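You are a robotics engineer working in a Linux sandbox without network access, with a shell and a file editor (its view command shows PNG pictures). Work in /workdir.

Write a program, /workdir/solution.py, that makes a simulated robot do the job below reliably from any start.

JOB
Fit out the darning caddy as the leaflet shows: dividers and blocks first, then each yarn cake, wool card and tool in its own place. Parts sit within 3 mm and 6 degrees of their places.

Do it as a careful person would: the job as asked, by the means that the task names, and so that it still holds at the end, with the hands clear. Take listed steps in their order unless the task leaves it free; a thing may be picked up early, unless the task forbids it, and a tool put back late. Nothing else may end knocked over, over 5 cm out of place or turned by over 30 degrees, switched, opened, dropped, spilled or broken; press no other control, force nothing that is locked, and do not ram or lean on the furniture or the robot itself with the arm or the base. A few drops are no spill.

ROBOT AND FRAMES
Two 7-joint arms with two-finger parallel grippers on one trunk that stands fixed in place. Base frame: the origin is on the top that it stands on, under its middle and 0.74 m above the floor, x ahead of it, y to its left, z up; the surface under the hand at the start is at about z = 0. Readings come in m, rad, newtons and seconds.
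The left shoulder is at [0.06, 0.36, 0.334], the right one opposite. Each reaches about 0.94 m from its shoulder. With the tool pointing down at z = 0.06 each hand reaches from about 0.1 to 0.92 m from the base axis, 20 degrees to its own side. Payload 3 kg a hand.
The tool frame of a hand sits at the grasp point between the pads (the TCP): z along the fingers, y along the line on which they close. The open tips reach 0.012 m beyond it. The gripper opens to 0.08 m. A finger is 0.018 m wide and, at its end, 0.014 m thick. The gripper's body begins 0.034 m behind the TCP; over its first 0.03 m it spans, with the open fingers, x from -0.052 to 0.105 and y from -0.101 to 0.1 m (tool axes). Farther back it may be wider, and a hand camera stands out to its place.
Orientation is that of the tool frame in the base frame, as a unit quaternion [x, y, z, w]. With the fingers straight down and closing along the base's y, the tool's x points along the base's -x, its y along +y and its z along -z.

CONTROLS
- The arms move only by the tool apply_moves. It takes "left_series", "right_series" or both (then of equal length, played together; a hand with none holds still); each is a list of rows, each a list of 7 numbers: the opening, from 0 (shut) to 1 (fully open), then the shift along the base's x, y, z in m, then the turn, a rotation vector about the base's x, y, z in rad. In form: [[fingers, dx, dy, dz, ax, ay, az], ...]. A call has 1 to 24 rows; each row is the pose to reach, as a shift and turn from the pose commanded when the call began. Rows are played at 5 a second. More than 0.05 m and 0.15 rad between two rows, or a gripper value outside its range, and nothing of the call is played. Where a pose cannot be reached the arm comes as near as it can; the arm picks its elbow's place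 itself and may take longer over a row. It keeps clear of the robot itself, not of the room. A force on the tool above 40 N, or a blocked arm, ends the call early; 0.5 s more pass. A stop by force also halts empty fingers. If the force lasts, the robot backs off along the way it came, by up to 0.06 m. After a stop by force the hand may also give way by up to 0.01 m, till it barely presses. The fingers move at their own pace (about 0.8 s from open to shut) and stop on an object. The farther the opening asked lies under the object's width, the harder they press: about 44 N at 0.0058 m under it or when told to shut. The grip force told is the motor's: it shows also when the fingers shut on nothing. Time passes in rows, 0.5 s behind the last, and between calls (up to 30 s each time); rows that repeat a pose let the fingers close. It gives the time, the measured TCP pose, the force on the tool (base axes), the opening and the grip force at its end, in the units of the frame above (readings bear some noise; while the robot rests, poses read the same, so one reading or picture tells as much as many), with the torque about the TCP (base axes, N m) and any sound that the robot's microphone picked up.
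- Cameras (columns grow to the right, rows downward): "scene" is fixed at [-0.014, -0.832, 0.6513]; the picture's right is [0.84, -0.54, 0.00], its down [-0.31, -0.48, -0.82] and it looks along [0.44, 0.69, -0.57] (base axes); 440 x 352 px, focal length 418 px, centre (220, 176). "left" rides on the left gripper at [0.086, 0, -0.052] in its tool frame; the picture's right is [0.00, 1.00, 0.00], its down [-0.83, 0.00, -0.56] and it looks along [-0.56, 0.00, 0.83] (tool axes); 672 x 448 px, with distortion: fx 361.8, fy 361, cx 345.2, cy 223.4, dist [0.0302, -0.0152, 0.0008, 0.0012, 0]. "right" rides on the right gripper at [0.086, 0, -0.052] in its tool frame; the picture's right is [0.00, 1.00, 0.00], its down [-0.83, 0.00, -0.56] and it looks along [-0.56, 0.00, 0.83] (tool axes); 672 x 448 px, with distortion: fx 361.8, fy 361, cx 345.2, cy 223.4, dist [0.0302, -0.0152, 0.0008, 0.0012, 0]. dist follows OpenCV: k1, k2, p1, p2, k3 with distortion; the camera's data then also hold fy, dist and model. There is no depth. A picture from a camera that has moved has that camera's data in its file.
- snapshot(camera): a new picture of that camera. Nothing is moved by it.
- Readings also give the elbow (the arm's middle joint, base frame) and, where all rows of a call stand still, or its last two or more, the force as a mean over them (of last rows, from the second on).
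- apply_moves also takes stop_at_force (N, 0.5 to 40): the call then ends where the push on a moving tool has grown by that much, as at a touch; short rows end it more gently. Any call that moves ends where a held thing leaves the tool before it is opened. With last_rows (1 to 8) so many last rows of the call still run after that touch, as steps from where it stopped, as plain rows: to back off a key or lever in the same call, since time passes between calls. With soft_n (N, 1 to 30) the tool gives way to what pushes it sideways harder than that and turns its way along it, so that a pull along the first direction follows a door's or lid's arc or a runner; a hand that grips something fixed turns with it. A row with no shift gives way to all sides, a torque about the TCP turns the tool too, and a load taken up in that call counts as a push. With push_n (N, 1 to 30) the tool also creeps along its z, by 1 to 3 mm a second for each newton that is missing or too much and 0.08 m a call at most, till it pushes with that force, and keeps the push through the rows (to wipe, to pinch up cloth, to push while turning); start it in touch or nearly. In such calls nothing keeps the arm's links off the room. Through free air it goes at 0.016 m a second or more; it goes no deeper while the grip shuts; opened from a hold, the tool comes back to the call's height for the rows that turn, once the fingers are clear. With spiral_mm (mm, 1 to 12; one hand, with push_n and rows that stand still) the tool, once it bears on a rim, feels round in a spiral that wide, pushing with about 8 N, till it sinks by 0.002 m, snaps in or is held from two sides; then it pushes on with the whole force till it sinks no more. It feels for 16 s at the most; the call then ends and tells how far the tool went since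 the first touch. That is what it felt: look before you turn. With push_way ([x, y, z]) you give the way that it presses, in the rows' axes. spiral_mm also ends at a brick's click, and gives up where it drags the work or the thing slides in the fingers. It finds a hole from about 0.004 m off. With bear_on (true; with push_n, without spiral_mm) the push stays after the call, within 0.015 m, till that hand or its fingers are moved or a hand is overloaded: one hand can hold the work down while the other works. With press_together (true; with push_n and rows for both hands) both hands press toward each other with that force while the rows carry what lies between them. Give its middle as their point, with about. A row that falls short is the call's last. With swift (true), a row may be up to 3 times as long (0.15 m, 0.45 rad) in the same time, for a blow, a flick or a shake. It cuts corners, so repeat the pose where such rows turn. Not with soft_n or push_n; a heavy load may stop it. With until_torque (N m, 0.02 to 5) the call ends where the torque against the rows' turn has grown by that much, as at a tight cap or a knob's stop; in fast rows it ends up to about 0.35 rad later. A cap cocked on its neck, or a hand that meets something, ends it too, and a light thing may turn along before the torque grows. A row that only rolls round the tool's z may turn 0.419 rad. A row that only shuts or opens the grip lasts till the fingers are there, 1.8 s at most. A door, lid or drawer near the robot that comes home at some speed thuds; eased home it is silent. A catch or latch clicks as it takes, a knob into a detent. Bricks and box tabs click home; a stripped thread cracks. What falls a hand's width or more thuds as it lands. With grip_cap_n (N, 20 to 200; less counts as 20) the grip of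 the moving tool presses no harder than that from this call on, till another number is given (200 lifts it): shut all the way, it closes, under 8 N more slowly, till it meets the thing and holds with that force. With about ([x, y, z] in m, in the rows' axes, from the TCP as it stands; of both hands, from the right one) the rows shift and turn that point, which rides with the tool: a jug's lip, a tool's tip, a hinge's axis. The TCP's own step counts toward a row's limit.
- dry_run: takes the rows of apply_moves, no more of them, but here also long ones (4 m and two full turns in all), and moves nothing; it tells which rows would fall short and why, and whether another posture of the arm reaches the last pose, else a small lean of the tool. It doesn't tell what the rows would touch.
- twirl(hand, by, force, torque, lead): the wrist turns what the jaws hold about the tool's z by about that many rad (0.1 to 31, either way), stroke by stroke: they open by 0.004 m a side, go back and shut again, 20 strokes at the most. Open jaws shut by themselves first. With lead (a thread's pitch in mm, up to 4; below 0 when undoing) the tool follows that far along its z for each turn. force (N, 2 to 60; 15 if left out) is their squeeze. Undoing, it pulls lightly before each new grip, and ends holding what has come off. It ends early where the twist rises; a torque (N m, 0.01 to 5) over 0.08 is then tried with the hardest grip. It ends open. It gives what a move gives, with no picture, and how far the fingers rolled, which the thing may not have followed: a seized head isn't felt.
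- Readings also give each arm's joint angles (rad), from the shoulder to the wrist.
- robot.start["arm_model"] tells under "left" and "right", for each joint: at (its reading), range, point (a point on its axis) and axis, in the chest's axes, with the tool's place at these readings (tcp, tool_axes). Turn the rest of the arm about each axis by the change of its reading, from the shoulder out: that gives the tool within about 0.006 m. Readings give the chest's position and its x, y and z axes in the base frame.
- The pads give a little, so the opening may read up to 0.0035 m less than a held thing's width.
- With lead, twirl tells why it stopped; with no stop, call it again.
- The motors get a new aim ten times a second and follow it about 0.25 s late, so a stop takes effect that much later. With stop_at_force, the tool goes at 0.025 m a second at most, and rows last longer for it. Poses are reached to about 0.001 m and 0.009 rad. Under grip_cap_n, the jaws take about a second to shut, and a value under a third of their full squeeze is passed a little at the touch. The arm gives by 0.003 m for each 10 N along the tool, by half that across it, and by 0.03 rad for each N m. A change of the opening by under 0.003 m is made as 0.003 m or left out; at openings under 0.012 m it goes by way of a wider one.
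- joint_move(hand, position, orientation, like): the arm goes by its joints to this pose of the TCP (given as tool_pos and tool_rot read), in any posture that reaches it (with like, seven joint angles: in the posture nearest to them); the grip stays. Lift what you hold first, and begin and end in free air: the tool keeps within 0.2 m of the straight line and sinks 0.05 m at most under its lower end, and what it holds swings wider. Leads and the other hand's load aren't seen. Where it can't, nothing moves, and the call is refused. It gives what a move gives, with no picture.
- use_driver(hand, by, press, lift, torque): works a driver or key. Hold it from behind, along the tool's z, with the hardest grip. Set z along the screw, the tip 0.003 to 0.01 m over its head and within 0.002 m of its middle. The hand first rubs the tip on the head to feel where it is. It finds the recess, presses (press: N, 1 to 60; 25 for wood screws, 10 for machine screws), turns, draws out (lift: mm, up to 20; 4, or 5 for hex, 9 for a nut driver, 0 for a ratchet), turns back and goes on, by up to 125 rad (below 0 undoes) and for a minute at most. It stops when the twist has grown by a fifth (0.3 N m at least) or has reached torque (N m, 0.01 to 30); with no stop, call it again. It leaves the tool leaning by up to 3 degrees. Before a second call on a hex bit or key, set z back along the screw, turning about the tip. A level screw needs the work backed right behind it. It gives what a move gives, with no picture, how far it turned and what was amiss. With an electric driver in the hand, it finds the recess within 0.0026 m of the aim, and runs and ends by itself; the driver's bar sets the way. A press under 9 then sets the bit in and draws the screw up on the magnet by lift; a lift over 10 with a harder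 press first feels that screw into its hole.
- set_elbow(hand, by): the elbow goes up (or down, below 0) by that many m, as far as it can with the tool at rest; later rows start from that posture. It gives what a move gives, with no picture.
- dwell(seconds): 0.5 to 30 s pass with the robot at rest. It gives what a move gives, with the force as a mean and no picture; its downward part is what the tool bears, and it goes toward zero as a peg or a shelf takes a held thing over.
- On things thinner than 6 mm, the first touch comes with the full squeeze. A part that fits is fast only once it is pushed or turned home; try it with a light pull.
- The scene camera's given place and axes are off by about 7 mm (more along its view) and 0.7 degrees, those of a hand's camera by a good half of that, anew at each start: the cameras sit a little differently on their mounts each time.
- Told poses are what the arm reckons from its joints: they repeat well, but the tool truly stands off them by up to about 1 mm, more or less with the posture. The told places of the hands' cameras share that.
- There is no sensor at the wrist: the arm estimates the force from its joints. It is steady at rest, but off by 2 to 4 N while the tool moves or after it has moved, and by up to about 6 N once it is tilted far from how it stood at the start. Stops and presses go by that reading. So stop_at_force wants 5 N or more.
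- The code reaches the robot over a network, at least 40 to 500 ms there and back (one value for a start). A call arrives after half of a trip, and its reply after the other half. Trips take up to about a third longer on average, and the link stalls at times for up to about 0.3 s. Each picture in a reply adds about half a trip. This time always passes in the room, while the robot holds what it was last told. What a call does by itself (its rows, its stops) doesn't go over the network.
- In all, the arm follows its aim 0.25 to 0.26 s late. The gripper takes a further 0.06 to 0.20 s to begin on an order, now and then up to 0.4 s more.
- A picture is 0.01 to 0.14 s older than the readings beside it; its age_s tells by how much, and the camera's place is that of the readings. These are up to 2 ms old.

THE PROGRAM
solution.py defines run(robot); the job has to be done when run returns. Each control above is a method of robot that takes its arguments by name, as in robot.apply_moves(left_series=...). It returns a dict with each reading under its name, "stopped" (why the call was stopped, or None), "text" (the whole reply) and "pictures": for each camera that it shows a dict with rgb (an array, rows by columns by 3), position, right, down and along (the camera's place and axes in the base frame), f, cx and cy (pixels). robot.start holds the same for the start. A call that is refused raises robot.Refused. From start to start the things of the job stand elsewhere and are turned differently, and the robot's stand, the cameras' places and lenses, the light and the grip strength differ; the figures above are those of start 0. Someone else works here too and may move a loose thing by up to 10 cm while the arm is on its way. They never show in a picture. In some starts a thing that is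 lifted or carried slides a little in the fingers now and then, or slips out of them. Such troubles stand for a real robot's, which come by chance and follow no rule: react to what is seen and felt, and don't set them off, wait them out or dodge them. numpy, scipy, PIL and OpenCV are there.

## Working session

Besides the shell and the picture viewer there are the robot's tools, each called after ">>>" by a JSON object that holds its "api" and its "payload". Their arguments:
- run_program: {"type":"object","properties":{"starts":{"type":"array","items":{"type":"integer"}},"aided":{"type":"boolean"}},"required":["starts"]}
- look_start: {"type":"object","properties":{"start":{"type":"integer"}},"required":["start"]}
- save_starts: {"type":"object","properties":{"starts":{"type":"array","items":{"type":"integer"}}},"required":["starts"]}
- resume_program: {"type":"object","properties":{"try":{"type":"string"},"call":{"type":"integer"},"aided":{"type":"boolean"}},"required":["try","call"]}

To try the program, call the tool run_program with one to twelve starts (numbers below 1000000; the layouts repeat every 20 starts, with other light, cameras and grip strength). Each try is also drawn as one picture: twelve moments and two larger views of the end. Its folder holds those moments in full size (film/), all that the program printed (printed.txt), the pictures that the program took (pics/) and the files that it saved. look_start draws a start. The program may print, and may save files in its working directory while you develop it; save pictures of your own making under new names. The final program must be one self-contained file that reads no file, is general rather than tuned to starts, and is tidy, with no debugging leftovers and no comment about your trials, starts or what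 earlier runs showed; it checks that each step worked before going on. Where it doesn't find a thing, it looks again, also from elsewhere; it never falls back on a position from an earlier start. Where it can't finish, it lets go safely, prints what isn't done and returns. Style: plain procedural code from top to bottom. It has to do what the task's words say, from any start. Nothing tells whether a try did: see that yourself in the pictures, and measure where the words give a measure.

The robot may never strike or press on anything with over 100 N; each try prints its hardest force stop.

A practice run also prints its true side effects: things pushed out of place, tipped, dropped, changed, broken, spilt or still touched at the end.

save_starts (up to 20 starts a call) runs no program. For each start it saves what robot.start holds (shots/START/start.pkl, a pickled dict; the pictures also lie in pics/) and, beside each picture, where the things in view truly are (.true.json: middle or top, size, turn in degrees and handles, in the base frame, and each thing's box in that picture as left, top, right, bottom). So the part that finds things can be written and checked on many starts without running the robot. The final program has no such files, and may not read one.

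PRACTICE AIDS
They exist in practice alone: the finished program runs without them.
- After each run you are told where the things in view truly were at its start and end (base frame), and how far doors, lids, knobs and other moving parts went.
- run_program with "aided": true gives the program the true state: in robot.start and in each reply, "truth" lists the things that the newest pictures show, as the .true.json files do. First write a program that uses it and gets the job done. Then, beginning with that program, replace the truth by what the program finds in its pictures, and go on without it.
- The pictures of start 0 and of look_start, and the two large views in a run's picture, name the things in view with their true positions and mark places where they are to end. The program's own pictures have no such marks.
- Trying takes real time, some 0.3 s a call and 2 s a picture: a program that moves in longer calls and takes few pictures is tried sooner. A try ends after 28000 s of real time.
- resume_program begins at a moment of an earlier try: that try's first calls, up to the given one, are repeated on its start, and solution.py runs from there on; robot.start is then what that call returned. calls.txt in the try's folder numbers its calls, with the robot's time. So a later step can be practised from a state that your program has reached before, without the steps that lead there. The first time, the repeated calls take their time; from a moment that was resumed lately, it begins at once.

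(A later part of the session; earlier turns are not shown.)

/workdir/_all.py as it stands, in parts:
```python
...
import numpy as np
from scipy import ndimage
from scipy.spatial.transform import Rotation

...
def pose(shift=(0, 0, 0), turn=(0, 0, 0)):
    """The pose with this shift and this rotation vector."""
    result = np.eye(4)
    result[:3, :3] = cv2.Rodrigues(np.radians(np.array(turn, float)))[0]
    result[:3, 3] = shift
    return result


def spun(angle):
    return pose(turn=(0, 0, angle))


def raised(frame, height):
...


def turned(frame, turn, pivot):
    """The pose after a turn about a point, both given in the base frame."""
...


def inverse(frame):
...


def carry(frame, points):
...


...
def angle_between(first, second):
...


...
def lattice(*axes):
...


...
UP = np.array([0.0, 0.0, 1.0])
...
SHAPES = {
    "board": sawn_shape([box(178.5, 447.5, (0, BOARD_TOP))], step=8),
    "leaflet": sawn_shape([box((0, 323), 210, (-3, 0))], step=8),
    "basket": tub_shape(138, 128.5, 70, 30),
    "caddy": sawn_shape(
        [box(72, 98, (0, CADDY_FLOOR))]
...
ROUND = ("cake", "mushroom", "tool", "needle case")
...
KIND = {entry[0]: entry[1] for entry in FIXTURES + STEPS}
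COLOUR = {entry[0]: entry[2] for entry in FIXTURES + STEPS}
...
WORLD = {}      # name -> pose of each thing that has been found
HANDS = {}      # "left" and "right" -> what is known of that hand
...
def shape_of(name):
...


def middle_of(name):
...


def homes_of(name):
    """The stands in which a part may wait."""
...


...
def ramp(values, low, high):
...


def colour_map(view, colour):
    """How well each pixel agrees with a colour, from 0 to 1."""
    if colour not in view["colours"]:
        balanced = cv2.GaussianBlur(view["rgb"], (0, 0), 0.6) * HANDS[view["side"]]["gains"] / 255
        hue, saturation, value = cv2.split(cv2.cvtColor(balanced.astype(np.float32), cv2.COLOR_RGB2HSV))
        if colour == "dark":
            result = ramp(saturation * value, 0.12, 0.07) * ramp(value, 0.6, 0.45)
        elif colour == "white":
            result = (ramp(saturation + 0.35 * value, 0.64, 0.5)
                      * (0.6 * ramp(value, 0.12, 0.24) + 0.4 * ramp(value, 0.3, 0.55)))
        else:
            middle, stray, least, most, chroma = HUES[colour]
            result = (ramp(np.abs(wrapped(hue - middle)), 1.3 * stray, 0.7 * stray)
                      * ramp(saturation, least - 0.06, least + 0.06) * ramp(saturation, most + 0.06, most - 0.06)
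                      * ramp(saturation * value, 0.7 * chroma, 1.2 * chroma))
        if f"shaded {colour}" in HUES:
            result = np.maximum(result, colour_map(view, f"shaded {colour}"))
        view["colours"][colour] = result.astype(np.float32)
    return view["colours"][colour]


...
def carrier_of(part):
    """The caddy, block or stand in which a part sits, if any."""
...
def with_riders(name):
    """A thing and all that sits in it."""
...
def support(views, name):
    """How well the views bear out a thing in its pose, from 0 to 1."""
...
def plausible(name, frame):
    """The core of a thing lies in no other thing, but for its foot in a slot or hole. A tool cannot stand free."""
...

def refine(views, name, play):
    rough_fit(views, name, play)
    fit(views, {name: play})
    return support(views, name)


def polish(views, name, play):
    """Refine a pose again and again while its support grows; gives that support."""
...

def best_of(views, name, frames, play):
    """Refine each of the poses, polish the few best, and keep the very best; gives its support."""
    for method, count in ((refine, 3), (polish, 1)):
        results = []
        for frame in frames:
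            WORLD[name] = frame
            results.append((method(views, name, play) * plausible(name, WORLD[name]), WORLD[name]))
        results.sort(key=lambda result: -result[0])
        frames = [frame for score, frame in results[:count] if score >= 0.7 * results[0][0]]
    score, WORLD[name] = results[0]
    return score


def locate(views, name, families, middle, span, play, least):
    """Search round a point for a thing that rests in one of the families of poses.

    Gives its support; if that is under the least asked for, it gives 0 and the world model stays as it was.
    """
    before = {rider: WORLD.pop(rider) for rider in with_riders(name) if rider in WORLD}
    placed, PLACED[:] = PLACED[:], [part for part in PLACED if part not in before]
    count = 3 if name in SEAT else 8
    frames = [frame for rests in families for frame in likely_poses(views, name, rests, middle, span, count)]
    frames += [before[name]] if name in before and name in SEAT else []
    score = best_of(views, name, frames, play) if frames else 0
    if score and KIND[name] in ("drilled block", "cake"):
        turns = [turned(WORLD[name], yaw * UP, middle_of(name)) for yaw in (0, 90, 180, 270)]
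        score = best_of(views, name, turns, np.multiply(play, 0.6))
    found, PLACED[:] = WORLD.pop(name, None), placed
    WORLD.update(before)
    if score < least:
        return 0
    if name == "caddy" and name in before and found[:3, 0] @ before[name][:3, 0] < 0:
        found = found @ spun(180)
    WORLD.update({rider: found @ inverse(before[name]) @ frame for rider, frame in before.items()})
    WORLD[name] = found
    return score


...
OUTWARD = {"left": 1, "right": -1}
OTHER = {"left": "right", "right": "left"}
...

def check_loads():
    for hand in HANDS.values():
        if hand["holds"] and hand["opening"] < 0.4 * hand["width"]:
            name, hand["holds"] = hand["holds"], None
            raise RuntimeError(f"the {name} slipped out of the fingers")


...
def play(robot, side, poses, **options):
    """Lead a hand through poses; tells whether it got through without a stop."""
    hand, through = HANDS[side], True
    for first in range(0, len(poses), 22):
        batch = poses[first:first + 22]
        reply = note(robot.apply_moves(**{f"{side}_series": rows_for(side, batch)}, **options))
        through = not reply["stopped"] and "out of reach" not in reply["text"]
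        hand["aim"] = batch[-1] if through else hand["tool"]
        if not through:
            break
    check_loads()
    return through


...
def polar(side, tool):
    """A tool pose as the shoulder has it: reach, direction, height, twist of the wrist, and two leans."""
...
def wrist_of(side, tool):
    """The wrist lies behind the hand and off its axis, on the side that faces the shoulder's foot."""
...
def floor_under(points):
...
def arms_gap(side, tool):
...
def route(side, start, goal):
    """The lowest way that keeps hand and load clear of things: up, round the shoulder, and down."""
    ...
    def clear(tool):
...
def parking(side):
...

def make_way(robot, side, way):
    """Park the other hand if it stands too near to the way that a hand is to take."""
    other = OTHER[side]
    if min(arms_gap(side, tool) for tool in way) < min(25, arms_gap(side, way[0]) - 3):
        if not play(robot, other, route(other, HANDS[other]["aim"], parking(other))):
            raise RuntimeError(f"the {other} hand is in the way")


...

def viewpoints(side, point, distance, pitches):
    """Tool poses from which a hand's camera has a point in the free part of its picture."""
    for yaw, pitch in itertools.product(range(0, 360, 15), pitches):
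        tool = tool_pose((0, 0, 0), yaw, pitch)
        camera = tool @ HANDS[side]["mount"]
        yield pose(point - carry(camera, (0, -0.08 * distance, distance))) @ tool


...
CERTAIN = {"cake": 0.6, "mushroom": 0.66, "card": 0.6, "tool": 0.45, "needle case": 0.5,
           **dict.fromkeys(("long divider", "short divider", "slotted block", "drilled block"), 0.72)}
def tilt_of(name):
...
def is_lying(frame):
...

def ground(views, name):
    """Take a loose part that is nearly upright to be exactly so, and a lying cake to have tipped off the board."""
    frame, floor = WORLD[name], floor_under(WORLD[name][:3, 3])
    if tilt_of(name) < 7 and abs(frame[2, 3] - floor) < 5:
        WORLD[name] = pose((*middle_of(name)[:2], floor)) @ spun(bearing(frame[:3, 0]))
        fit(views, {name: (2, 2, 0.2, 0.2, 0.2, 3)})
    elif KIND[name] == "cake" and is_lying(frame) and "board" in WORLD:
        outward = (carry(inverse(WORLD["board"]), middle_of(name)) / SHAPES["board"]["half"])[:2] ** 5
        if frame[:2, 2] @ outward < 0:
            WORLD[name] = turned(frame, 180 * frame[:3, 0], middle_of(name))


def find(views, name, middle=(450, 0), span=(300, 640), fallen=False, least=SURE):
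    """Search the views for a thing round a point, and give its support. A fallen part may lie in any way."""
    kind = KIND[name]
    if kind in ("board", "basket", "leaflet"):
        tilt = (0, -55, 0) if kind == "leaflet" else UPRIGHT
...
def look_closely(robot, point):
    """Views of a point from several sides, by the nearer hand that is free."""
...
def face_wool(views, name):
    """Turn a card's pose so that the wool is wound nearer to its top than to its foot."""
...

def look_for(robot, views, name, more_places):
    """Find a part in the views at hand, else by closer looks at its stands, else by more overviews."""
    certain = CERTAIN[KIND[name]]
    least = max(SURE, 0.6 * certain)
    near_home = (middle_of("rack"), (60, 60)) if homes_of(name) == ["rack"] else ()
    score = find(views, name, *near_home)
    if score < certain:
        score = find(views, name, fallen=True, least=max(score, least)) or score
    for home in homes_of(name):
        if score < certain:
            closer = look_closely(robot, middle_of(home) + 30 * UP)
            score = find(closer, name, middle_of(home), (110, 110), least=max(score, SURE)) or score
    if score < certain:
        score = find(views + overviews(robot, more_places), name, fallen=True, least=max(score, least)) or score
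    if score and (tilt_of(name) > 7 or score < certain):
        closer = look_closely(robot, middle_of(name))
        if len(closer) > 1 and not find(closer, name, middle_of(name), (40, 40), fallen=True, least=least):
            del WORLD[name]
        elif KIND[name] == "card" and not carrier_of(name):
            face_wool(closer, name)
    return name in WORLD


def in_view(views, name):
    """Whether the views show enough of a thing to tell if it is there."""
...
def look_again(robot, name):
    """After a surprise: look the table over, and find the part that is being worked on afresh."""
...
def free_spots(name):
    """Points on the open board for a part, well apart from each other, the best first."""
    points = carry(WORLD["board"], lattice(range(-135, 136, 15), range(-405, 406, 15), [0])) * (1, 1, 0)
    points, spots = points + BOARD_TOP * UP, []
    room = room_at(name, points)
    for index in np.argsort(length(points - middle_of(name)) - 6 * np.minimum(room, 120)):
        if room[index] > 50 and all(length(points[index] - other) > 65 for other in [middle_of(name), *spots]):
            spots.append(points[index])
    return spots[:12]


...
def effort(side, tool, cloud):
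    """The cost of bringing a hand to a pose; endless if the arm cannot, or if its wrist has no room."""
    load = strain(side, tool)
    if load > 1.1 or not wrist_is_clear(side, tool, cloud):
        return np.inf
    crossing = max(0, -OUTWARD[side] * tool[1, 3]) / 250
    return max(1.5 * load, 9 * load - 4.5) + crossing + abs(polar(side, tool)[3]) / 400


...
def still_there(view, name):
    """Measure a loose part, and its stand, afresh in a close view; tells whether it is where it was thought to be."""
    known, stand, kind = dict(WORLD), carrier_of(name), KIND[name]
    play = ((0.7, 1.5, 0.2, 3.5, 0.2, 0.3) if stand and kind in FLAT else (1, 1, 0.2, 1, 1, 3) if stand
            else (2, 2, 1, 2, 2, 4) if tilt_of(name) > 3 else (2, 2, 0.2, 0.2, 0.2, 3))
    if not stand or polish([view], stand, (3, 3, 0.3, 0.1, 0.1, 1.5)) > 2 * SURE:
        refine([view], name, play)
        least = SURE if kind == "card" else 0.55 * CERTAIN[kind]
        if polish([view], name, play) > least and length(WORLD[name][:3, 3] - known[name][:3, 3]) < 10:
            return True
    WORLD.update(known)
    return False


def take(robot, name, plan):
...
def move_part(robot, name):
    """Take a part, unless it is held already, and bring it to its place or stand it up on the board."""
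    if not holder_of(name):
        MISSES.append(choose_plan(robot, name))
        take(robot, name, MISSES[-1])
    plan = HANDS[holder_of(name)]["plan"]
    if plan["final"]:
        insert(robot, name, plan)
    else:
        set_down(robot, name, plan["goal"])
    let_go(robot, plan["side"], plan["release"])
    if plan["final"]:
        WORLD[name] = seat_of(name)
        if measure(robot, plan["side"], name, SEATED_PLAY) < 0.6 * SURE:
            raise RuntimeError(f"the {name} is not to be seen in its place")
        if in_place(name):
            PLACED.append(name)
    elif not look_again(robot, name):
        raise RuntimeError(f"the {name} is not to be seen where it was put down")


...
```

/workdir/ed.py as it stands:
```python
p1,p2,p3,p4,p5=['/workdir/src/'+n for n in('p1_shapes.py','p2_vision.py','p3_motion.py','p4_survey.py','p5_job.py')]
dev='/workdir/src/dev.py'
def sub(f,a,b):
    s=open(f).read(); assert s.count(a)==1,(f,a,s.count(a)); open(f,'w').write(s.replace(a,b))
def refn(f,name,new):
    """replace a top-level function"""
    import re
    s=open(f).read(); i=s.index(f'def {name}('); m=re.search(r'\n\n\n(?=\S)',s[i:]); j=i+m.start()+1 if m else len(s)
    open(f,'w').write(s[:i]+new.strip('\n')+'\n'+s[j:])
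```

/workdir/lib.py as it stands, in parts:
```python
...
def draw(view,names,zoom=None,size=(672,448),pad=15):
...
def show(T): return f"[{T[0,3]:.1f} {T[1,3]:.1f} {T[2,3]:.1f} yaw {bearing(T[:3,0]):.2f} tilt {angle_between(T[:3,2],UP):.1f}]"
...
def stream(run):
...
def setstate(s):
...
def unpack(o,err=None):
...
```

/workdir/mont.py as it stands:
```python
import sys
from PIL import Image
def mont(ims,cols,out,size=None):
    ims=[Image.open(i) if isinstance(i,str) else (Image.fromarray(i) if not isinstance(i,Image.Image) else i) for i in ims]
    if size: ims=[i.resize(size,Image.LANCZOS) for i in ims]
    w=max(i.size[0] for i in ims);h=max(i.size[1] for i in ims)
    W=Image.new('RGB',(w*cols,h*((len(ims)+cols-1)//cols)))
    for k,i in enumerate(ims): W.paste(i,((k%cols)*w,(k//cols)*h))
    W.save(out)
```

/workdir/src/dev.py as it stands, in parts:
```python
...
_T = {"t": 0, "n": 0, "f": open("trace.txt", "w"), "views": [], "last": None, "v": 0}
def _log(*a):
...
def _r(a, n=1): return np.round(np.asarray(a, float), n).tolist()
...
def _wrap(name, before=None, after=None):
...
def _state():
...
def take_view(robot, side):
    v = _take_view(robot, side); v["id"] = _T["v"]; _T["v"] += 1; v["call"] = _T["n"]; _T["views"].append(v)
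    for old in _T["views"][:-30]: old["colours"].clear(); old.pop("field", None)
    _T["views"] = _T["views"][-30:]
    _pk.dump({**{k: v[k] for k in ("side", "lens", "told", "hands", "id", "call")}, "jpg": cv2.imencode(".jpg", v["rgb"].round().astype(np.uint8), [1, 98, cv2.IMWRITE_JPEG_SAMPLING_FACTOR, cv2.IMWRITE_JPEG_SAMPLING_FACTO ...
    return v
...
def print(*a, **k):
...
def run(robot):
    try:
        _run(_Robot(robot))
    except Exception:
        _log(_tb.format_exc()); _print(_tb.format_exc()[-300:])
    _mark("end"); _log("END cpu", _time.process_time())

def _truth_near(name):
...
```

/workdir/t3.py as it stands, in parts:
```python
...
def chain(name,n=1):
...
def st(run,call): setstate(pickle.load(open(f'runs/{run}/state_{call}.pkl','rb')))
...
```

```bash
cd /workdir && for s in 1 4 10; do tail -n2 runs/023_start$s/trace.txt | cut -c1-140; done; grep -n "PLAN\|watcher\|grasp\|meas" runs/023_start39/trace.txt | sed -n 12,24p | cut -c1-260; ls runs/023_start39/film runs/023_start39/pics | head -20 | tr '\n' ' '; sed -n 364,368p runs/023_start39/calls.txt | cut -c1-200
```

```text
[69 167s] NOTE drop at row 3 of 14 [333.0, 227.0, 142.0]
[72 171s] PRINT Trouble with the long divider: the long divider was dropped for a test.
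[69 146s] PRINT Trouble with the long divider: the long divider was dropped for a test.
[97 192s]   find long divider True [381.3 341.1 12.7 yaw 85.6 tilt 2.9] 0.31 v 15 8
[67 162s] NOTE drop at row 2 of 18 [377.0, 360.0, 147.0]
[70 167s] PRINT Trouble with the long divider: the long divider was dropped for a test.
66:[220 562s]   grasp v48 s=0.72 moved [1.3, 5.5, -0.1] [1.8, 0.4, -0.9]
86:[290 712s] PLAN left short divider [219.2 -181.4 11.3 yaw -59.7 tilt 90.0] left cost 8.6 open 54.0 rel 44.0 drop 0 final False grip [-26.1, 15.2, 15.0] pitch 90 take [543.0, -76.0, 27.0, 61.0, -0.0, 25.0] leave [237.0, -59.0, 26.0, 74.0, -0.0, 25.0]
90:[302 768s]   grasp v61 s=0.70 moved [1.0, 2.0, -0.6] [0.1, -0.1, 0.6]
96:[349 885s] PLAN left short divider [304.2 -29.4 46.5 yaw 90.0 tilt 4.3] right cost 0.7 open 28.0 rel 18.0 drop 0 final True grip [-17.0, 0.0, 32.0] pitch 0 take [395.0, 52.0, 78.0, -8.0, 0.0, 0.0] leave [446.0, 54.0, 50.0, 81.0, -0.0, 0.0]
100:[363 933s]   watcher [351.0, 182.0, 243.0] [-29.0, 0.0, -25.0]
101:[365 933s]   grasp v75 s=0.53 moved [-4.3, 1.3, 2.3] [0.6, 1.3, 0.2]
102:[365 933s]   meas v75 s=0.53 dx=-6.66 dy=[-0.68, 0.36] z=[61.4, 57.7] tilt=1.6 F=[-2.2, 1.1, 12.8] lag=[1.4, 1.5, 4.9] op=2.9 cad=[303.2, -28.6, 9.1],-0.16 gr=[-13.3, -0.9, 29.5]
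103:[366 937s]   reply apply_moves stopped in row 6 (right hand): the force on the tool passed its limit at 45 N (the readings are from after the stop); the commanded pose is now the measured one
104:[367 938s]   reply apply_moves stopped in row 3 (right hand): the force on the tool passed its limit at 40 N (the readings are from after the stop); the commanded pose is now the measured one
105:[370 940s]   meas v77 s=0.50 dx=-6.74 dy=[-5.27, -4.31] z=[61.3, 57.8] tilt=2.1 F=[-2.6, -0.4, 0.7] lag=[0.0, 0.0, 0.0] op=3.4 cad=[303.0, -28.3, 9.3],-0.18 gr=[-12.3, -1.1, 21.5]
106:[371 943s]   reply apply_moves stopped in row 3 (right hand): the force on the tool passed its limit at 49 N (the readings are from after the stop); the commanded pose is now the measured one
107:[374 945s]   meas v79 s=0.60 dx=-6.89 dy=[-7.45, -5.22] z=[62.5, 58.3] tilt=1.9 F=[-1.9, 0.0, 3.8] lag=[0.6, 0.8, -0.5] op=3.4 cad=[303.0, -28.4, 9.2],-0.19 gr=[-12.2, -0.2, 15.5]
108:[375 948s]   reply apply_moves stopped in row 2 (right hand): the force on the tool passed its limit at 40 N (the readings are from after the stop); the commanded pose is now the measured one
runs/023_start39/film: 00_0s.png 01_40s.png 02_93s.png 03_165s.png 04_240s.png 05_370s.png 06_597s.png 07_834s.png 08_1031s.png 09_1204s.png 10_1485s.png 11_1662s.png  runs/023_start39/pics: 000_left.json 000_left.png 000_right.json 000_right.png 000_scene.json 364 933.2 s snapshot
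365 933.9 s snapshot
366 937.0 s apply_moves
367 938.3 s apply_moves
368 939.8 s dwell
```

View /workdir/runs/023_start39/film.png

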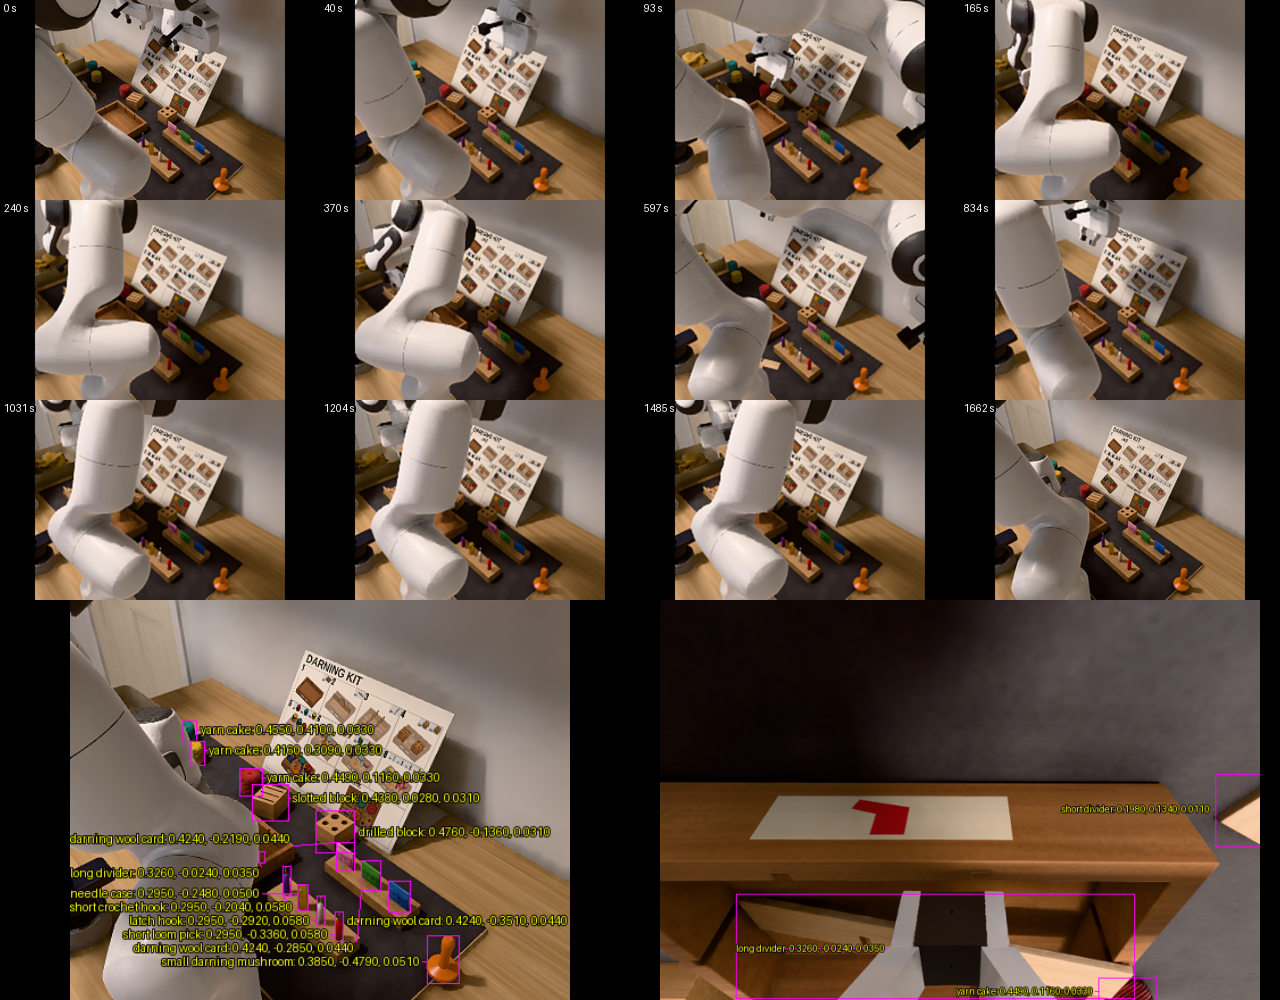

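```bash
cd /workdir && sed -n '56,97p' runs/023_start39/trace.txt | cut -c1-250; echo; grep -B6 -m1 "would meet" runs/023_start36/trace.txt | cut -c1-220
```

```text
[158 372s]   took op 25.3
[158 372s] NOTE drop at row 6 of 18 [305.0, 179.0, 147.0]
[161 378s] PRINT Trouble with the left short divider: the left short divider was dropped for a test.
[191 443s]   find left short divider True [294.3 258.3 12.9 yaw 90.0 tilt 2.8] 0.50 v 36 8
[191 443s]   find left short divider True [307.7 191.6 25.8 yaw 66.2 tilt 91.9] 0.86 v 36 8
[206 505s]   find left short divider True [307.8 191.4 24.6 yaw 66.3 tilt 94.2] 0.94 v 44 3
[206 505s] NOTE left short divider True [331.0, 182.0, 23.0] tilt 94 truth d=[-1.0, 0.0, 0.0] tilt 94
[208 505s] PLAN left short divider [307.8 191.4 24.6 yaw 66.3 tilt 94.2] left cost 5.7 open 54.0 rel 44.0 drop 0 final False grip [-23.3, 15.2, 15.0] pitch 90 take [321.0, -38.0, 34.0, -31.0, -4.0, 30.0] leave [547.0, -76.0, 26.0, -119.0, 0.0, 20.0]
[211 542s]   still left short divider True [308.1 191.6 24.4 yaw 66.3 tilt 93.7] v47 s=0.88
[216 553s]   took op 28.8
[220 562s]   grasp v48 s=0.72 moved [1.3, 5.5, -0.1] [1.8, 0.4, -0.9]
[222 569s]   reply apply_moves stopped in row 15 (left hand): the force on the tool changed by as much as was asked; the commanded pose now lies on the row's line, as far along as the tool got
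[253 634s]   find left short divider True [294.4 256.7 12.9 yaw 89.9 tilt 2.8] 0.50 v 49 8
[253 634s]   find left short divider True [218.9 -181.5 13.0 yaw -59.6 tilt 94.1] 0.86 v 49 8
[265 682s]   find left short divider True [219.2 -181.4 11.3 yaw -59.7 tilt 90.0] 0.94 v 57 3
[265 682s] NOTE left short divider True [198.0, -194.0, 11.0] tilt 90 truth d=[0.0, -1.0, -0.0] tilt 90
[268 712s]   reply dry_run left hand would fall short: row 4, 5, 6, 7, 8, 9, 10, 11, 12 (row 4: the arm would meet the other arm; short by 0.18 m and 0.489 rad; no clear posture reaches the last pose from here; it does with the tool turned by [-0.262
[270 712s]   reply dry_run left hand would fall short: row 17, 18, 19, 20 (row 17: the arm would meet the robot's body; short by 0.009 m and 0.0 rad; no clear posture reaches the last pose from here; it does with the tool turned by [-0.122, 0.209, -0
[272 712s]   reply dry_run left hand would fall short: row 16, 17, 18, 19, 20 (row 16: the arm would meet the other arm; short by 0.018 m and 0.0 rad; no clear posture reaches the last pose from here; it does with the tool turned by [-0.262, 0.454, 0
[273 712s]   reply dry_run left hand would fall short: row 4, 5, 6, 7, 8, 9, 10, 11, 12 (row 4: the arm would meet the other arm; short by 0.017 m and 0.035 rad; no clear posture reaches the last pose from here; it does with the tool turned by [-0.22
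[275 712s]   reply dry_run left hand would fall short: row 15, 16, 17, 18, 19, 20 (row 15: the arm would meet the other arm; short by 0.022 m and 0.0 rad; no clear posture reaches the last pose from here; it does with the tool turned by [-0.244, 0.43
[276 712s]   reply dry_run left hand would fall short: row 4, 5, 6, 7, 8, 9, 10, 11, 12 (row 4: the arm would meet the other arm; short by 0.074 m and 0.175 rad; no clear posture reaches the last pose from here; it does with the tool turned by [-0.24
[277 712s]   reply dry_run left hand would fall short: row 4, 5, 6, 7, 8, 9, 10, 11, 12 (row 4: the arm would meet the other arm; short by 0.13 m and 0.332 rad; no clear posture reaches the last pose from here; it does with the tool turned by [-0.367
[279 712s]   reply dry_run left hand would fall short: row 16, 17, 19, 20 (row 16: the arm would meet the other arm; short by 0.019 m and 0.0 rad; no clear posture reaches the last pose from here; it does with the tool turned by [-0.227, -0.122, 0.05
[280 712s]   reply dry_run left hand would fall short: row 4, 5, 6, 7, 8, 9, 10, 11, 12 (row 4: the arm would meet the other arm; short by 0.17 m and 0.454 rad; no clear posture reaches the last pose from here; it does with the tool turned by [-0.297
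[282 712s]   reply dry_run left hand would fall short: row 13, 15, 16, 17, 18, 19, 20 (row 13: the arm would meet the other arm; short by 0.008 m and 3.403 rad; no clear posture reaches the last pose from here; it does with the tool turned by [-0.122
[283 712s]   reply dry_run left hand would fall short: row 3, 4, 5, 6, 7, 8, 9, 10, 11, 12 (row 3: the arm would meet the robot's body; short by 0.056 m and 1.134 rad; another posture of the arm reaches the last pose)
[284 712s]   reply dry_run left hand would fall short: row 3, 4, 5, 6, 7, 8, 9, 10, 11, 12 (row 3: the arm would meet the robot's body; short by 0.056 m and 1.134 rad; another posture of the arm reaches the last pose)
[286 712s]   reply dry_run left hand would fall short: row 13, 14, 15, 16, 17, 18, 19, 20 (row 13: the arm would meet the other arm; short by 0.013 m and 0.087 rad; no clear posture reaches the last pose from here; it does with the tool turned by [-0
[288 712s]   reply dry_run left hand would fall short: row 14, 15, 16, 17, 18, 19, 20 (row 14: the arm would meet the other arm; short by 0.008 m and 0.052 rad; no clear posture reaches the last pose from here)
[290 712s] PLAN left short divider [219.2 -181.4 11.3 yaw -59.7 tilt 90.0] left cost 8.6 open 54.0 rel 44.0 drop 0 final False grip [-26.1, 15.2, 15.0] pitch 90 take [543.0, -76.0, 27.0, 61.0, -0.0, 25.0] leave [237.0, -59.0, 26.0, 74.0, -0.0, 25.0]
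[294 751s]   still left short divider True [220.7 -182.3 11.0 yaw -59.6 tilt 89.6] v60 s=0.86
[297 758s]   reply apply_moves stopped in row 5 (left hand): the force on the tool changed by as much as was asked; the commanded pose now lies on the row's line, as far along as the tool got
[299 762s]   took op 28.8
[302 768s]   grasp v61 s=0.70 moved [1.0, 2.0, -0.6] [0.1, -0.1, 0.6]
[304 775s]   reply apply_moves stopped in row 17 (left hand): the force on the tool changed by as much as was asked; the commanded pose now lies on the row's line, as far along as the tool got
[335 836s]   find left short divider True [294.5 254.9 13.0 yaw 89.9 tilt 2.4] 0.50 v 62 8
[335 836s]   find left short divider True [305.7 -26.7 52.6 yaw 89.7 tilt 7.5] 0.86 v 62 8
[347 885s]   find left short divider True [304.2 -29.4 46.5 yaw 90.0 tilt 4.3] 0.61 v 70 3
[347 885s] NOTE left short divider True [302.0, -29.0, 71.0] tilt 4 truth d=[3.0, -1.0, -28.0] tilt 0
[349 885s] PLAN left short divider [304.2 -29.4 46.5 yaw 90.0 tilt 4.3] right cost 0.7 open 28.0 rel 18.0 drop 0 final True grip [-17.0, 0.0, 32.0] pitch 0 take [395.0, 52.0, 78.0, -8.0, 0.0, 0.0] leave [446.0, 54.0, 50.0, 81.0, -0.0, 0.0]
[352 907s]   still left short divider True [303.3 -30.5 46.2 yaw 89.7 tilt 1.5] v73 s=0.66

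[57 102s] fix [[-3.02, -1.29, -2.92, 0.13, 0.09, 0.09], [1.62, 0.07, 1.23, -0.03, 0.01, -0.63]] [354.9 20.2 7.7 yaw 0.0 tilt 0.1]
[57 102s] PART long divider
[59 102s] PLAN long divider [377.5 309.6 12.7 yaw -90.0 tilt 0.6] left cost 1.9 open 28.0 rel 18.0 drop 0 final True grip [0.0, 0.0, 42.0] pitch 0 take [322.0, -9.0, 55.0, -36.0, 0.0, 0.0] leave [450.0, -49.0, 58.0, 4.0,
[62 138s]   still long divider True [378.8 309.9 11.3 yaw -90.1 tilt 0.3] v14 s=0.85
[66 145s]   took op 3.8
[66 145s]   rim 30
[70 151s]   reply dry_run right hand would fall short: row 21, 22, 23, 24 (row 21: the arm would meet the other arm; short by 0.011 m and 1.222 rad; another posture of the arm reaches the last pose)
```

```bash
cd /workdir && grep -h "still\|find rack" runs/023_start40/trace.txt | cut -c1-150; cat > t8.py <<'EOF'
from lib import *
out=[]
for run,ids in (('023_start40',None),('022_start22',[30])):
    V,M=stream(run)
    ids=ids or [m['ids'][0] for m in M if m['tag'].startswith('still left')][:3]
    for i in ids:
        setstate(V[i]['before']); v=unpack(V[i]); n='left short divider'
        a=show(WORLD['rack']); s0=support([v],'rack')
        s=polish([v],'rack',(3, 3, 0.3, 0.1, 0.1, 1.5)); print(i,a,round(s0,2),show(WORLD['rack']),round(s,2),with_riders('rack'),plausible('rack',WORLD['rack']),plausible(n,WORLD[n]),round(support([v],n),2))
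        out.append(draw(v,['rack',n],['rack'],size=(560,400),pad=30))
mont(out,2,'v/a.png',(560,400))
EOF
python3 t8.py
```

```text
[58 100s]   find rack True [339.5 211.2 8.8 yaw -0.0 tilt 0.0] 0.77 v 0 14
[63 135s]   still long divider True [378.0 210.1 12.5 yaw -90.0 tilt 0.2] v14 s=0.90
[121 293s]   still long divider True [394.7 77.5 31.3 yaw 90.0 tilt 14.3] v26 s=0.89
[166 379s]   still left short divider True [299.1 210.8 12.7 yaw 90.1 tilt 0.7] v40 s=0.83
[208 471s]   still left short divider False [339.9 210.9 12.7 yaw 90.0 tilt 0.1] v49 s=0.14
[246 568s]   still left short divider False [339.8 210.7 13.0 yaw 90.1 tilt 0.2] v58 s=0.67
[278 632s]   still left short divider False [339.9 210.8 12.7 yaw 90.0 tilt 0.1] v67 s=0.25
[317 716s]   still left short divider False [340.0 210.7 12.9 yaw 90.0 tilt 0.1] v76 s=0.14
40 [340.1 209.9 8.5 yaw -0.01 tilt 0.0] 0.26 [337.7 210.9 8.6 yaw -0.03 tilt 0.0] 0.69 ['rack', 'left short divider', 'right short divider'] True True 0.84
49 [337.7 210.9 8.6 yaw -0.02 tilt 0.0] 0.6 [338.3 211.2 8.8 yaw -0.07 tilt 0.0] 0.73 ['rack', 'left short divider', 'right short divider'] True True 0.16
58 [337.7 210.9 8.6 yaw -0.02 tilt 0.0] 0.3 [340.3 209.9 8.3 yaw 0.03 tilt 0.1] 0.78 ['rack', 'left short divider', 'right short divider'] True True 0.1
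30 [289.0 259.9 10.8 yaw 0.02 tilt 0.2] 0.4 [289.0 259.9 10.8 yaw 0.02 tilt 0.2] 0.4 ['rack', 'left short divider', 'right short divider'] True True 0.24
```

View /workdir/v/a.png

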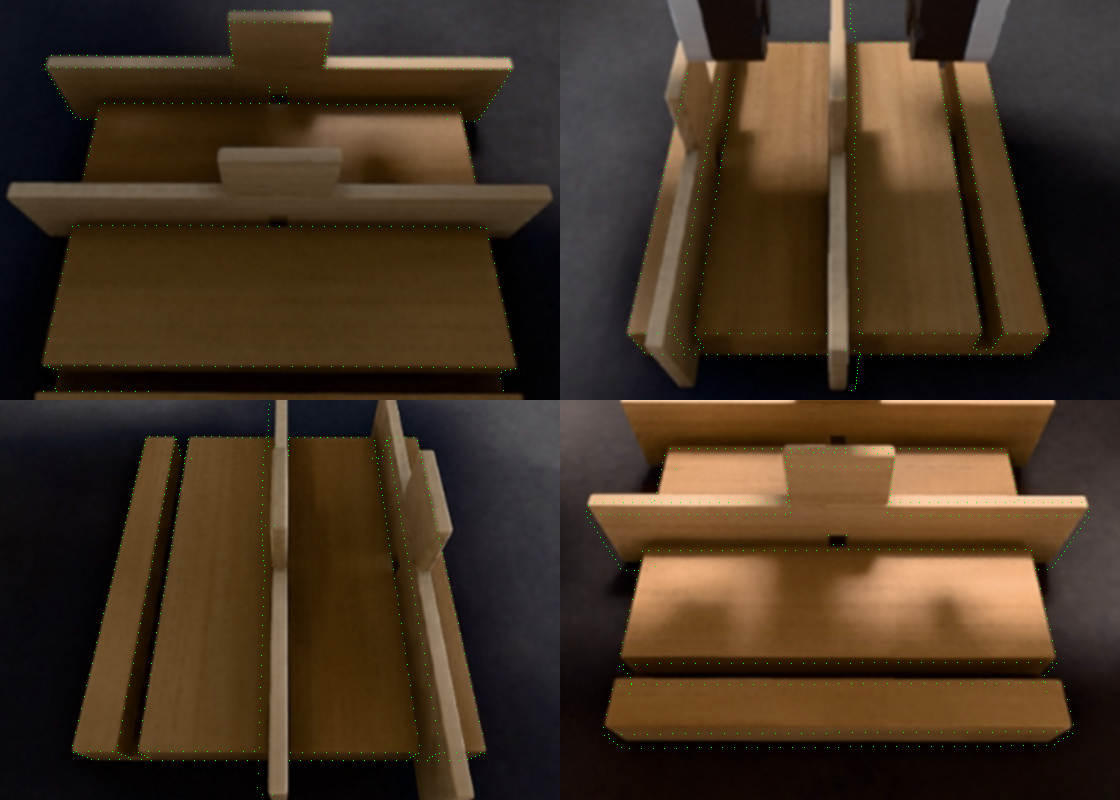

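```bash
cd /workdir && python3 - <<'EOF'
from ed import *
sub(p1,'from scipy import ndimage\n','from scipy import ndimage, spatial\n')
sub(p2,'''        view["colours"][colour] = result.astype(np.float32)
    return view["colours"][colour]''','''        view["colours"][colour] = np.rint(255 * result).astype(np.uint8)
    return view["colours"][colour] / np.float32(255)''')
sub(p2,'''def refine(views, name, play):''','''def edge_keys(view, names):
    """The edge samples that a view should show of things, each as its pixel and its direction."""
    keys = [np.zeros((0, 4))]
    for seen in filter(None, (seen_edges(view, name) for name in names)):
        x, y = seen["along"].T
        keys.append(np.column_stack([seen["pixels"], 6 * (x * x - y * y), 12 * x * y]))
    return np.vstack(keys)


def novelty(views, name, claims):
    """1 for a thing with edges of its own, 0 for one that borrows those which other things have claimed."""
    own = [claim.query(edge_keys(view, [name]))[0] > 3.5 for view, claim in zip(views, claims)]
    return ramp(np.mean(np.concatenate([[True], *own])), 0.4, 0.75)


def refine(views, name, play):''')
sub(p2,'def best_of(views, name, frames, play):','def best_of(views, name, frames, play, claims):')
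sub(p2,'''            results.append((method(views, name, play) * plausible(name, WORLD[name]), WORLD[name]))''','''            score = method(views, name, play) * plausible(name, WORLD[name]) * novelty(views, name, claims)
            results.append((score, WORLD[name]))''')
sub(p2,'''    score = best_of(views, name, frames, play) if frames else 0''','''    rivals = [other for other in WORLD if COLOUR[other] == COLOUR[name] and other not in homes_of(name)]
    claims = [spatial.KDTree(edge_keys(view, rivals)) for view in views]
    score = best_of(views, name, frames, play, claims) if frames else 0''')
sub(p2,'turns, np.multiply(play, 0.6))','turns, np.multiply(play, 0.6), claims)')

# motion
sub(p3,'''        if not through:
            break
    check_loads()
    return through''','''        check_loads()
        if reply["stopped"] and "stop_at_force" not in options:
            raise RuntimeError(f"the {side} hand was stopped: {reply['stopped']}")
        if not through:
            break
    return through''')
sub(p3,'''    """Lead a hand through poses; tells whether it got through without a stop."""''','''    """Lead a hand through poses; tells whether it got through, without a touch and within its reach."""''')
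s=open(p3).read()
a=s.index('def make_way'); b=s.index('def viewpoints')
s=s[:a]+'''def park(robot, side):
    if not play(robot, side, route(side, HANDS[side]["aim"], parking(side))):
        raise RuntimeError(f"the {side} hand cannot get out of the way")


def make_way(robot, side, way):
    """Park the other hand if it stands too near to the way that a hand is to take."""
    if min(arms_gap(side, tool) for tool in way) < min(25, arms_gap(side, way[0]) - 3):
        park(robot, OTHER[side])


def travel(robot, side, goal):
    """Bring a hand to a pose in free air."""
    way = route(side, HANDS[side]["aim"], goal)
    make_way(robot, side, way)
    if not play(robot, side, way):
        park(robot, OTHER[side])
        if not play(robot, side, route(side, HANDS[side]["aim"], goal)):
            raise RuntimeError(f"the {side} hand cannot get to where it is needed")


'''+s[b:]
open(p3,'w').write(s)

# survey
refn(p4,'ground','''def ground(views, name):
    """Set a loose part level on the floor if it nearly is so. A lying cake is taken to have tipped off the board."""
    frame, middle, score = WORLD[name], middle_of(name), support(views, name)
    axes = [UP] if KIND[name] in ROUND else [*np.eye(3), *-np.eye(3)]
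    top = frame[:3, :3] @ max(axes, key=lambda axis: frame[2, :3] @ axis)
    level = turned(frame, np.degrees(np.cross(top, UP)), middle)
    gap = carry(level, shape_of(name)["cloud"])[:, 2].min() - floor_under(middle)
    if angle_between(top, UP) < 7 and abs(gap) < 5:
        WORLD[name] = raised(level, -gap)
        if refine(views, name, (2, 2, 0.2, 0.2, 0.2, 3)) < score - 0.15:
            WORLD[name] = frame
    elif KIND[name] == "cake" and is_lying(frame) and "board" in WORLD:
        outward = (carry(inverse(WORLD["board"]), middle) / SHAPES["board"]["half"])[:2] ** 5
        if frame[:2, 2] @ outward < 0:
            WORLD[name] = turned(frame, 180 * frame[:3, 0], middle)
''')
sub(p4,'''def look_for(robot''','''def confirm(robot, name):
    """Find a loose part afresh from close by, and forget it if it is not there."""
    views, least = look_closely(robot, middle_of(name)), 0.7 * CERTAIN[KIND[name]]
    if len(views) > 1 and not find(views, name, middle_of(name), (50, 50), fallen=True, least=least):
        del WORLD[name]
    elif KIND[name] == "card" and not carrier_of(name):
        face_wool(views, name)
    return name in WORLD


def look_for(robot''')
s=open(p4).read()
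a=s.index("        closer = look_closely(robot, middle_of(name))\n        if len(closer)"); b=s.index("    return name in WORLD\n\n\ndef in_view")
s=s[:a]+"        confirm(robot, name)\n"+s[b:]
open(p4,'w').write(s)
sub(p5,'''    elif not look_again(robot, name):''','''    elif not confirm(robot, name):''')
sub(p5,'polish([view], stand, (3, 3, 0.3, 0.1, 0.1, 1.5))','polish([view], stand, (3, 3, 1.2, 0.1, 0.1, 1.5))')
sub(p5,'lattice(range(-135, 136, 15), range(-405, 406, 15), [0])','lattice(range(-90, 136, 15), range(-390, 391, 15), [0])')
sub(p5,'''    crossing = max(0, -OUTWARD[side] * tool[1, 3]) / 250
    return max(1.5 * load, 9 * load - 4.5) + crossing + abs(polar(side, tool)[3]) / 400''','''    crossing = max(0, -OUTWARD[side] * tool[1, 3]) / 250
    cramp = max(0, 160 - wrist_of(side, tool)[0]) / 20
    return max(1.5 * load, 9 * load - 4.5) + crossing + cramp + abs(polar(side, tool)[3]) / 400''')
sub(dev,'''    for old in _T["views"][:-30]: old["colours"].clear(); old.pop("field", None)
    _T["views"] = _T["views"][-30:]''','''    _T["views"] = _T["views"][-(22 if _T["v"] < 23 else 3):]''')
s=open(dev).read()
s+='''
_wrap("confirm", after=lambda r, robot, name: (_log("NOTE confirm", r, _r(middle_of(name), 0) if r else "", f"tilt {tilt_of(name):.0f}" if r else "", _truth_near(name)), _pk.dump(_state(), open(f"state_{_T['n']}.pkl", "wb"))))
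'''
s=s.replace('_log("END cpu", _time.process_time())','_log("END cpu", round(_time.process_time()), "MB", __import__("resource").getrusage(0).ru_maxrss // 1024)')
open(dev,'w').write(s)
EOF
cat > t8.py <<'EOF'
from t3 import *
from t9 import views_at
import t9
def views_at(run,call,first,n):
    V,M=stream(run); st(run,call)
    return [unpack(V[i]) for i in range(first,first+n)]
n='left short divider'
vs=views_at('023_start39',347,62,8); del WORLD[n]
t=time.time(); print(find(vs,n,fallen=True),show(WORLD[n]),time.time()-t)
vs=views_at('023_start40',203,41,8); del WORLD[n]
t=time.time(); print(find(vs,n,middle_of('rack'),(60,60)),show(WORLD[n]),show(WORLD['right short divider']),time.time()-t)
vs=views_at('022_start40',186,32,6); del WORLD[n]
t=time.time(); print(find(vs,n,fallen=True),show(WORLD[n]),time.time()-t)
vs=views_at('022_start21',816,172,6); n='pink card'
t=time.time(); print(find(vs,n,fallen=True),show(WORLD[n]),time.time()-t); chain(n)
st('023_start21',428); n='right short divider'; WORLD[n]=pose((298.1,133.1,11))@spun(125.8)@pose(turn=(90,0,0)) if WORLD[n][2,1]>0 else pose((298.1,133.1,11))@spun(125.8)@pose(turn=(-90,0,0)); chain(n)
EOF
grep "find left" runs/022_start40/trace.txt | sed -n 2,3p; python3 t8.py
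```

```text
[174 308s]   find left short divider True [346.5 210.4 12.6 yaw -86.7 tilt 0.4] 0.52 v 36 6
[174 308s]   find left short divider True [425.6 -106.7 27.7 yaw 89.2 tilt 7.5] 0.82 v 36 6
0.7905959405992644 [154.6 40.2 8.7 yaw 90.65 tilt 23.0] 29.983420848846436
0.8129973477140044 [301.5 211.5 12.6 yaw 90.11 tilt 0.3] [337.5 210.4 12.7 yaw 90.04 tilt 0.3] 1.6992266178131104
0.8504310693285179 [509.9 557.6 45.8 yaw -90.11 tilt 20.8] 24.0954532623291
0.6206205833676484 [417.4 -111.2 31.0 yaw -162.20 tilt 90.0] 22.149789810180664
pink card [417.4 -111.2 31.0 yaw -162.20 tilt 90.0] round 0 0 1.7
pink card [417.4 -111.2 31.0 yaw -162.20 tilt 90.0] round 1 0 38.9
right short divider [298.1 133.1 11.0 yaw 125.80 tilt 90.0] round 0 0 2.1
right short divider [298.1 133.1 11.0 yaw 125.80 tilt 90.0] round 1 0 7.6
```

```bash
cd /workdir; ls; wc -l src/*; ls runs | tail -30; free -m
```

```text
_all.py
build.py
c1.py
c2.py
cal4.pkl
cal4b.pkl
collect.py
drop.py
ds.py
ed.py
exlib.txt
first5.py
keep.pkl
lib.py
lim2.py
m1.py
m2.py
m3.py
m4.py
m5.py
meas.py
mont.py
pics
runs
shots
solution.py
src
src_bak1
src_bak2
start0
sv.py
t1.py
t2.py
t3.py
t4.py
t5.py
t6.py
t7.py
t8.py
t9.py
tr.py
v
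   85 src/dev.py
  306 src/p1_shapes.py
  542 src/p2_vision.py
  281 src/p3_motion.py
  226 src/p4_survey.py
  551 src/p5_job.py
 1991 total
018_start45
018_start48
018_start57
019_start5
020_start3
021_start21
021_start22
021_start35
021_start36
021_start38
021_start39
021_start40
021_start43
021_start54
022_start21
022_start22
022_start35
022_start36
022_start39
022_start40
023_start1
023_start10
023_start2
023_start21
023_start36
023_start39
023_start4
023_start40
023_start7
023_start9
               total        used        free      shared  buff/cache   available
Mem:            3984         350        3319          13         548        3634
Swap:              0           0           0
```

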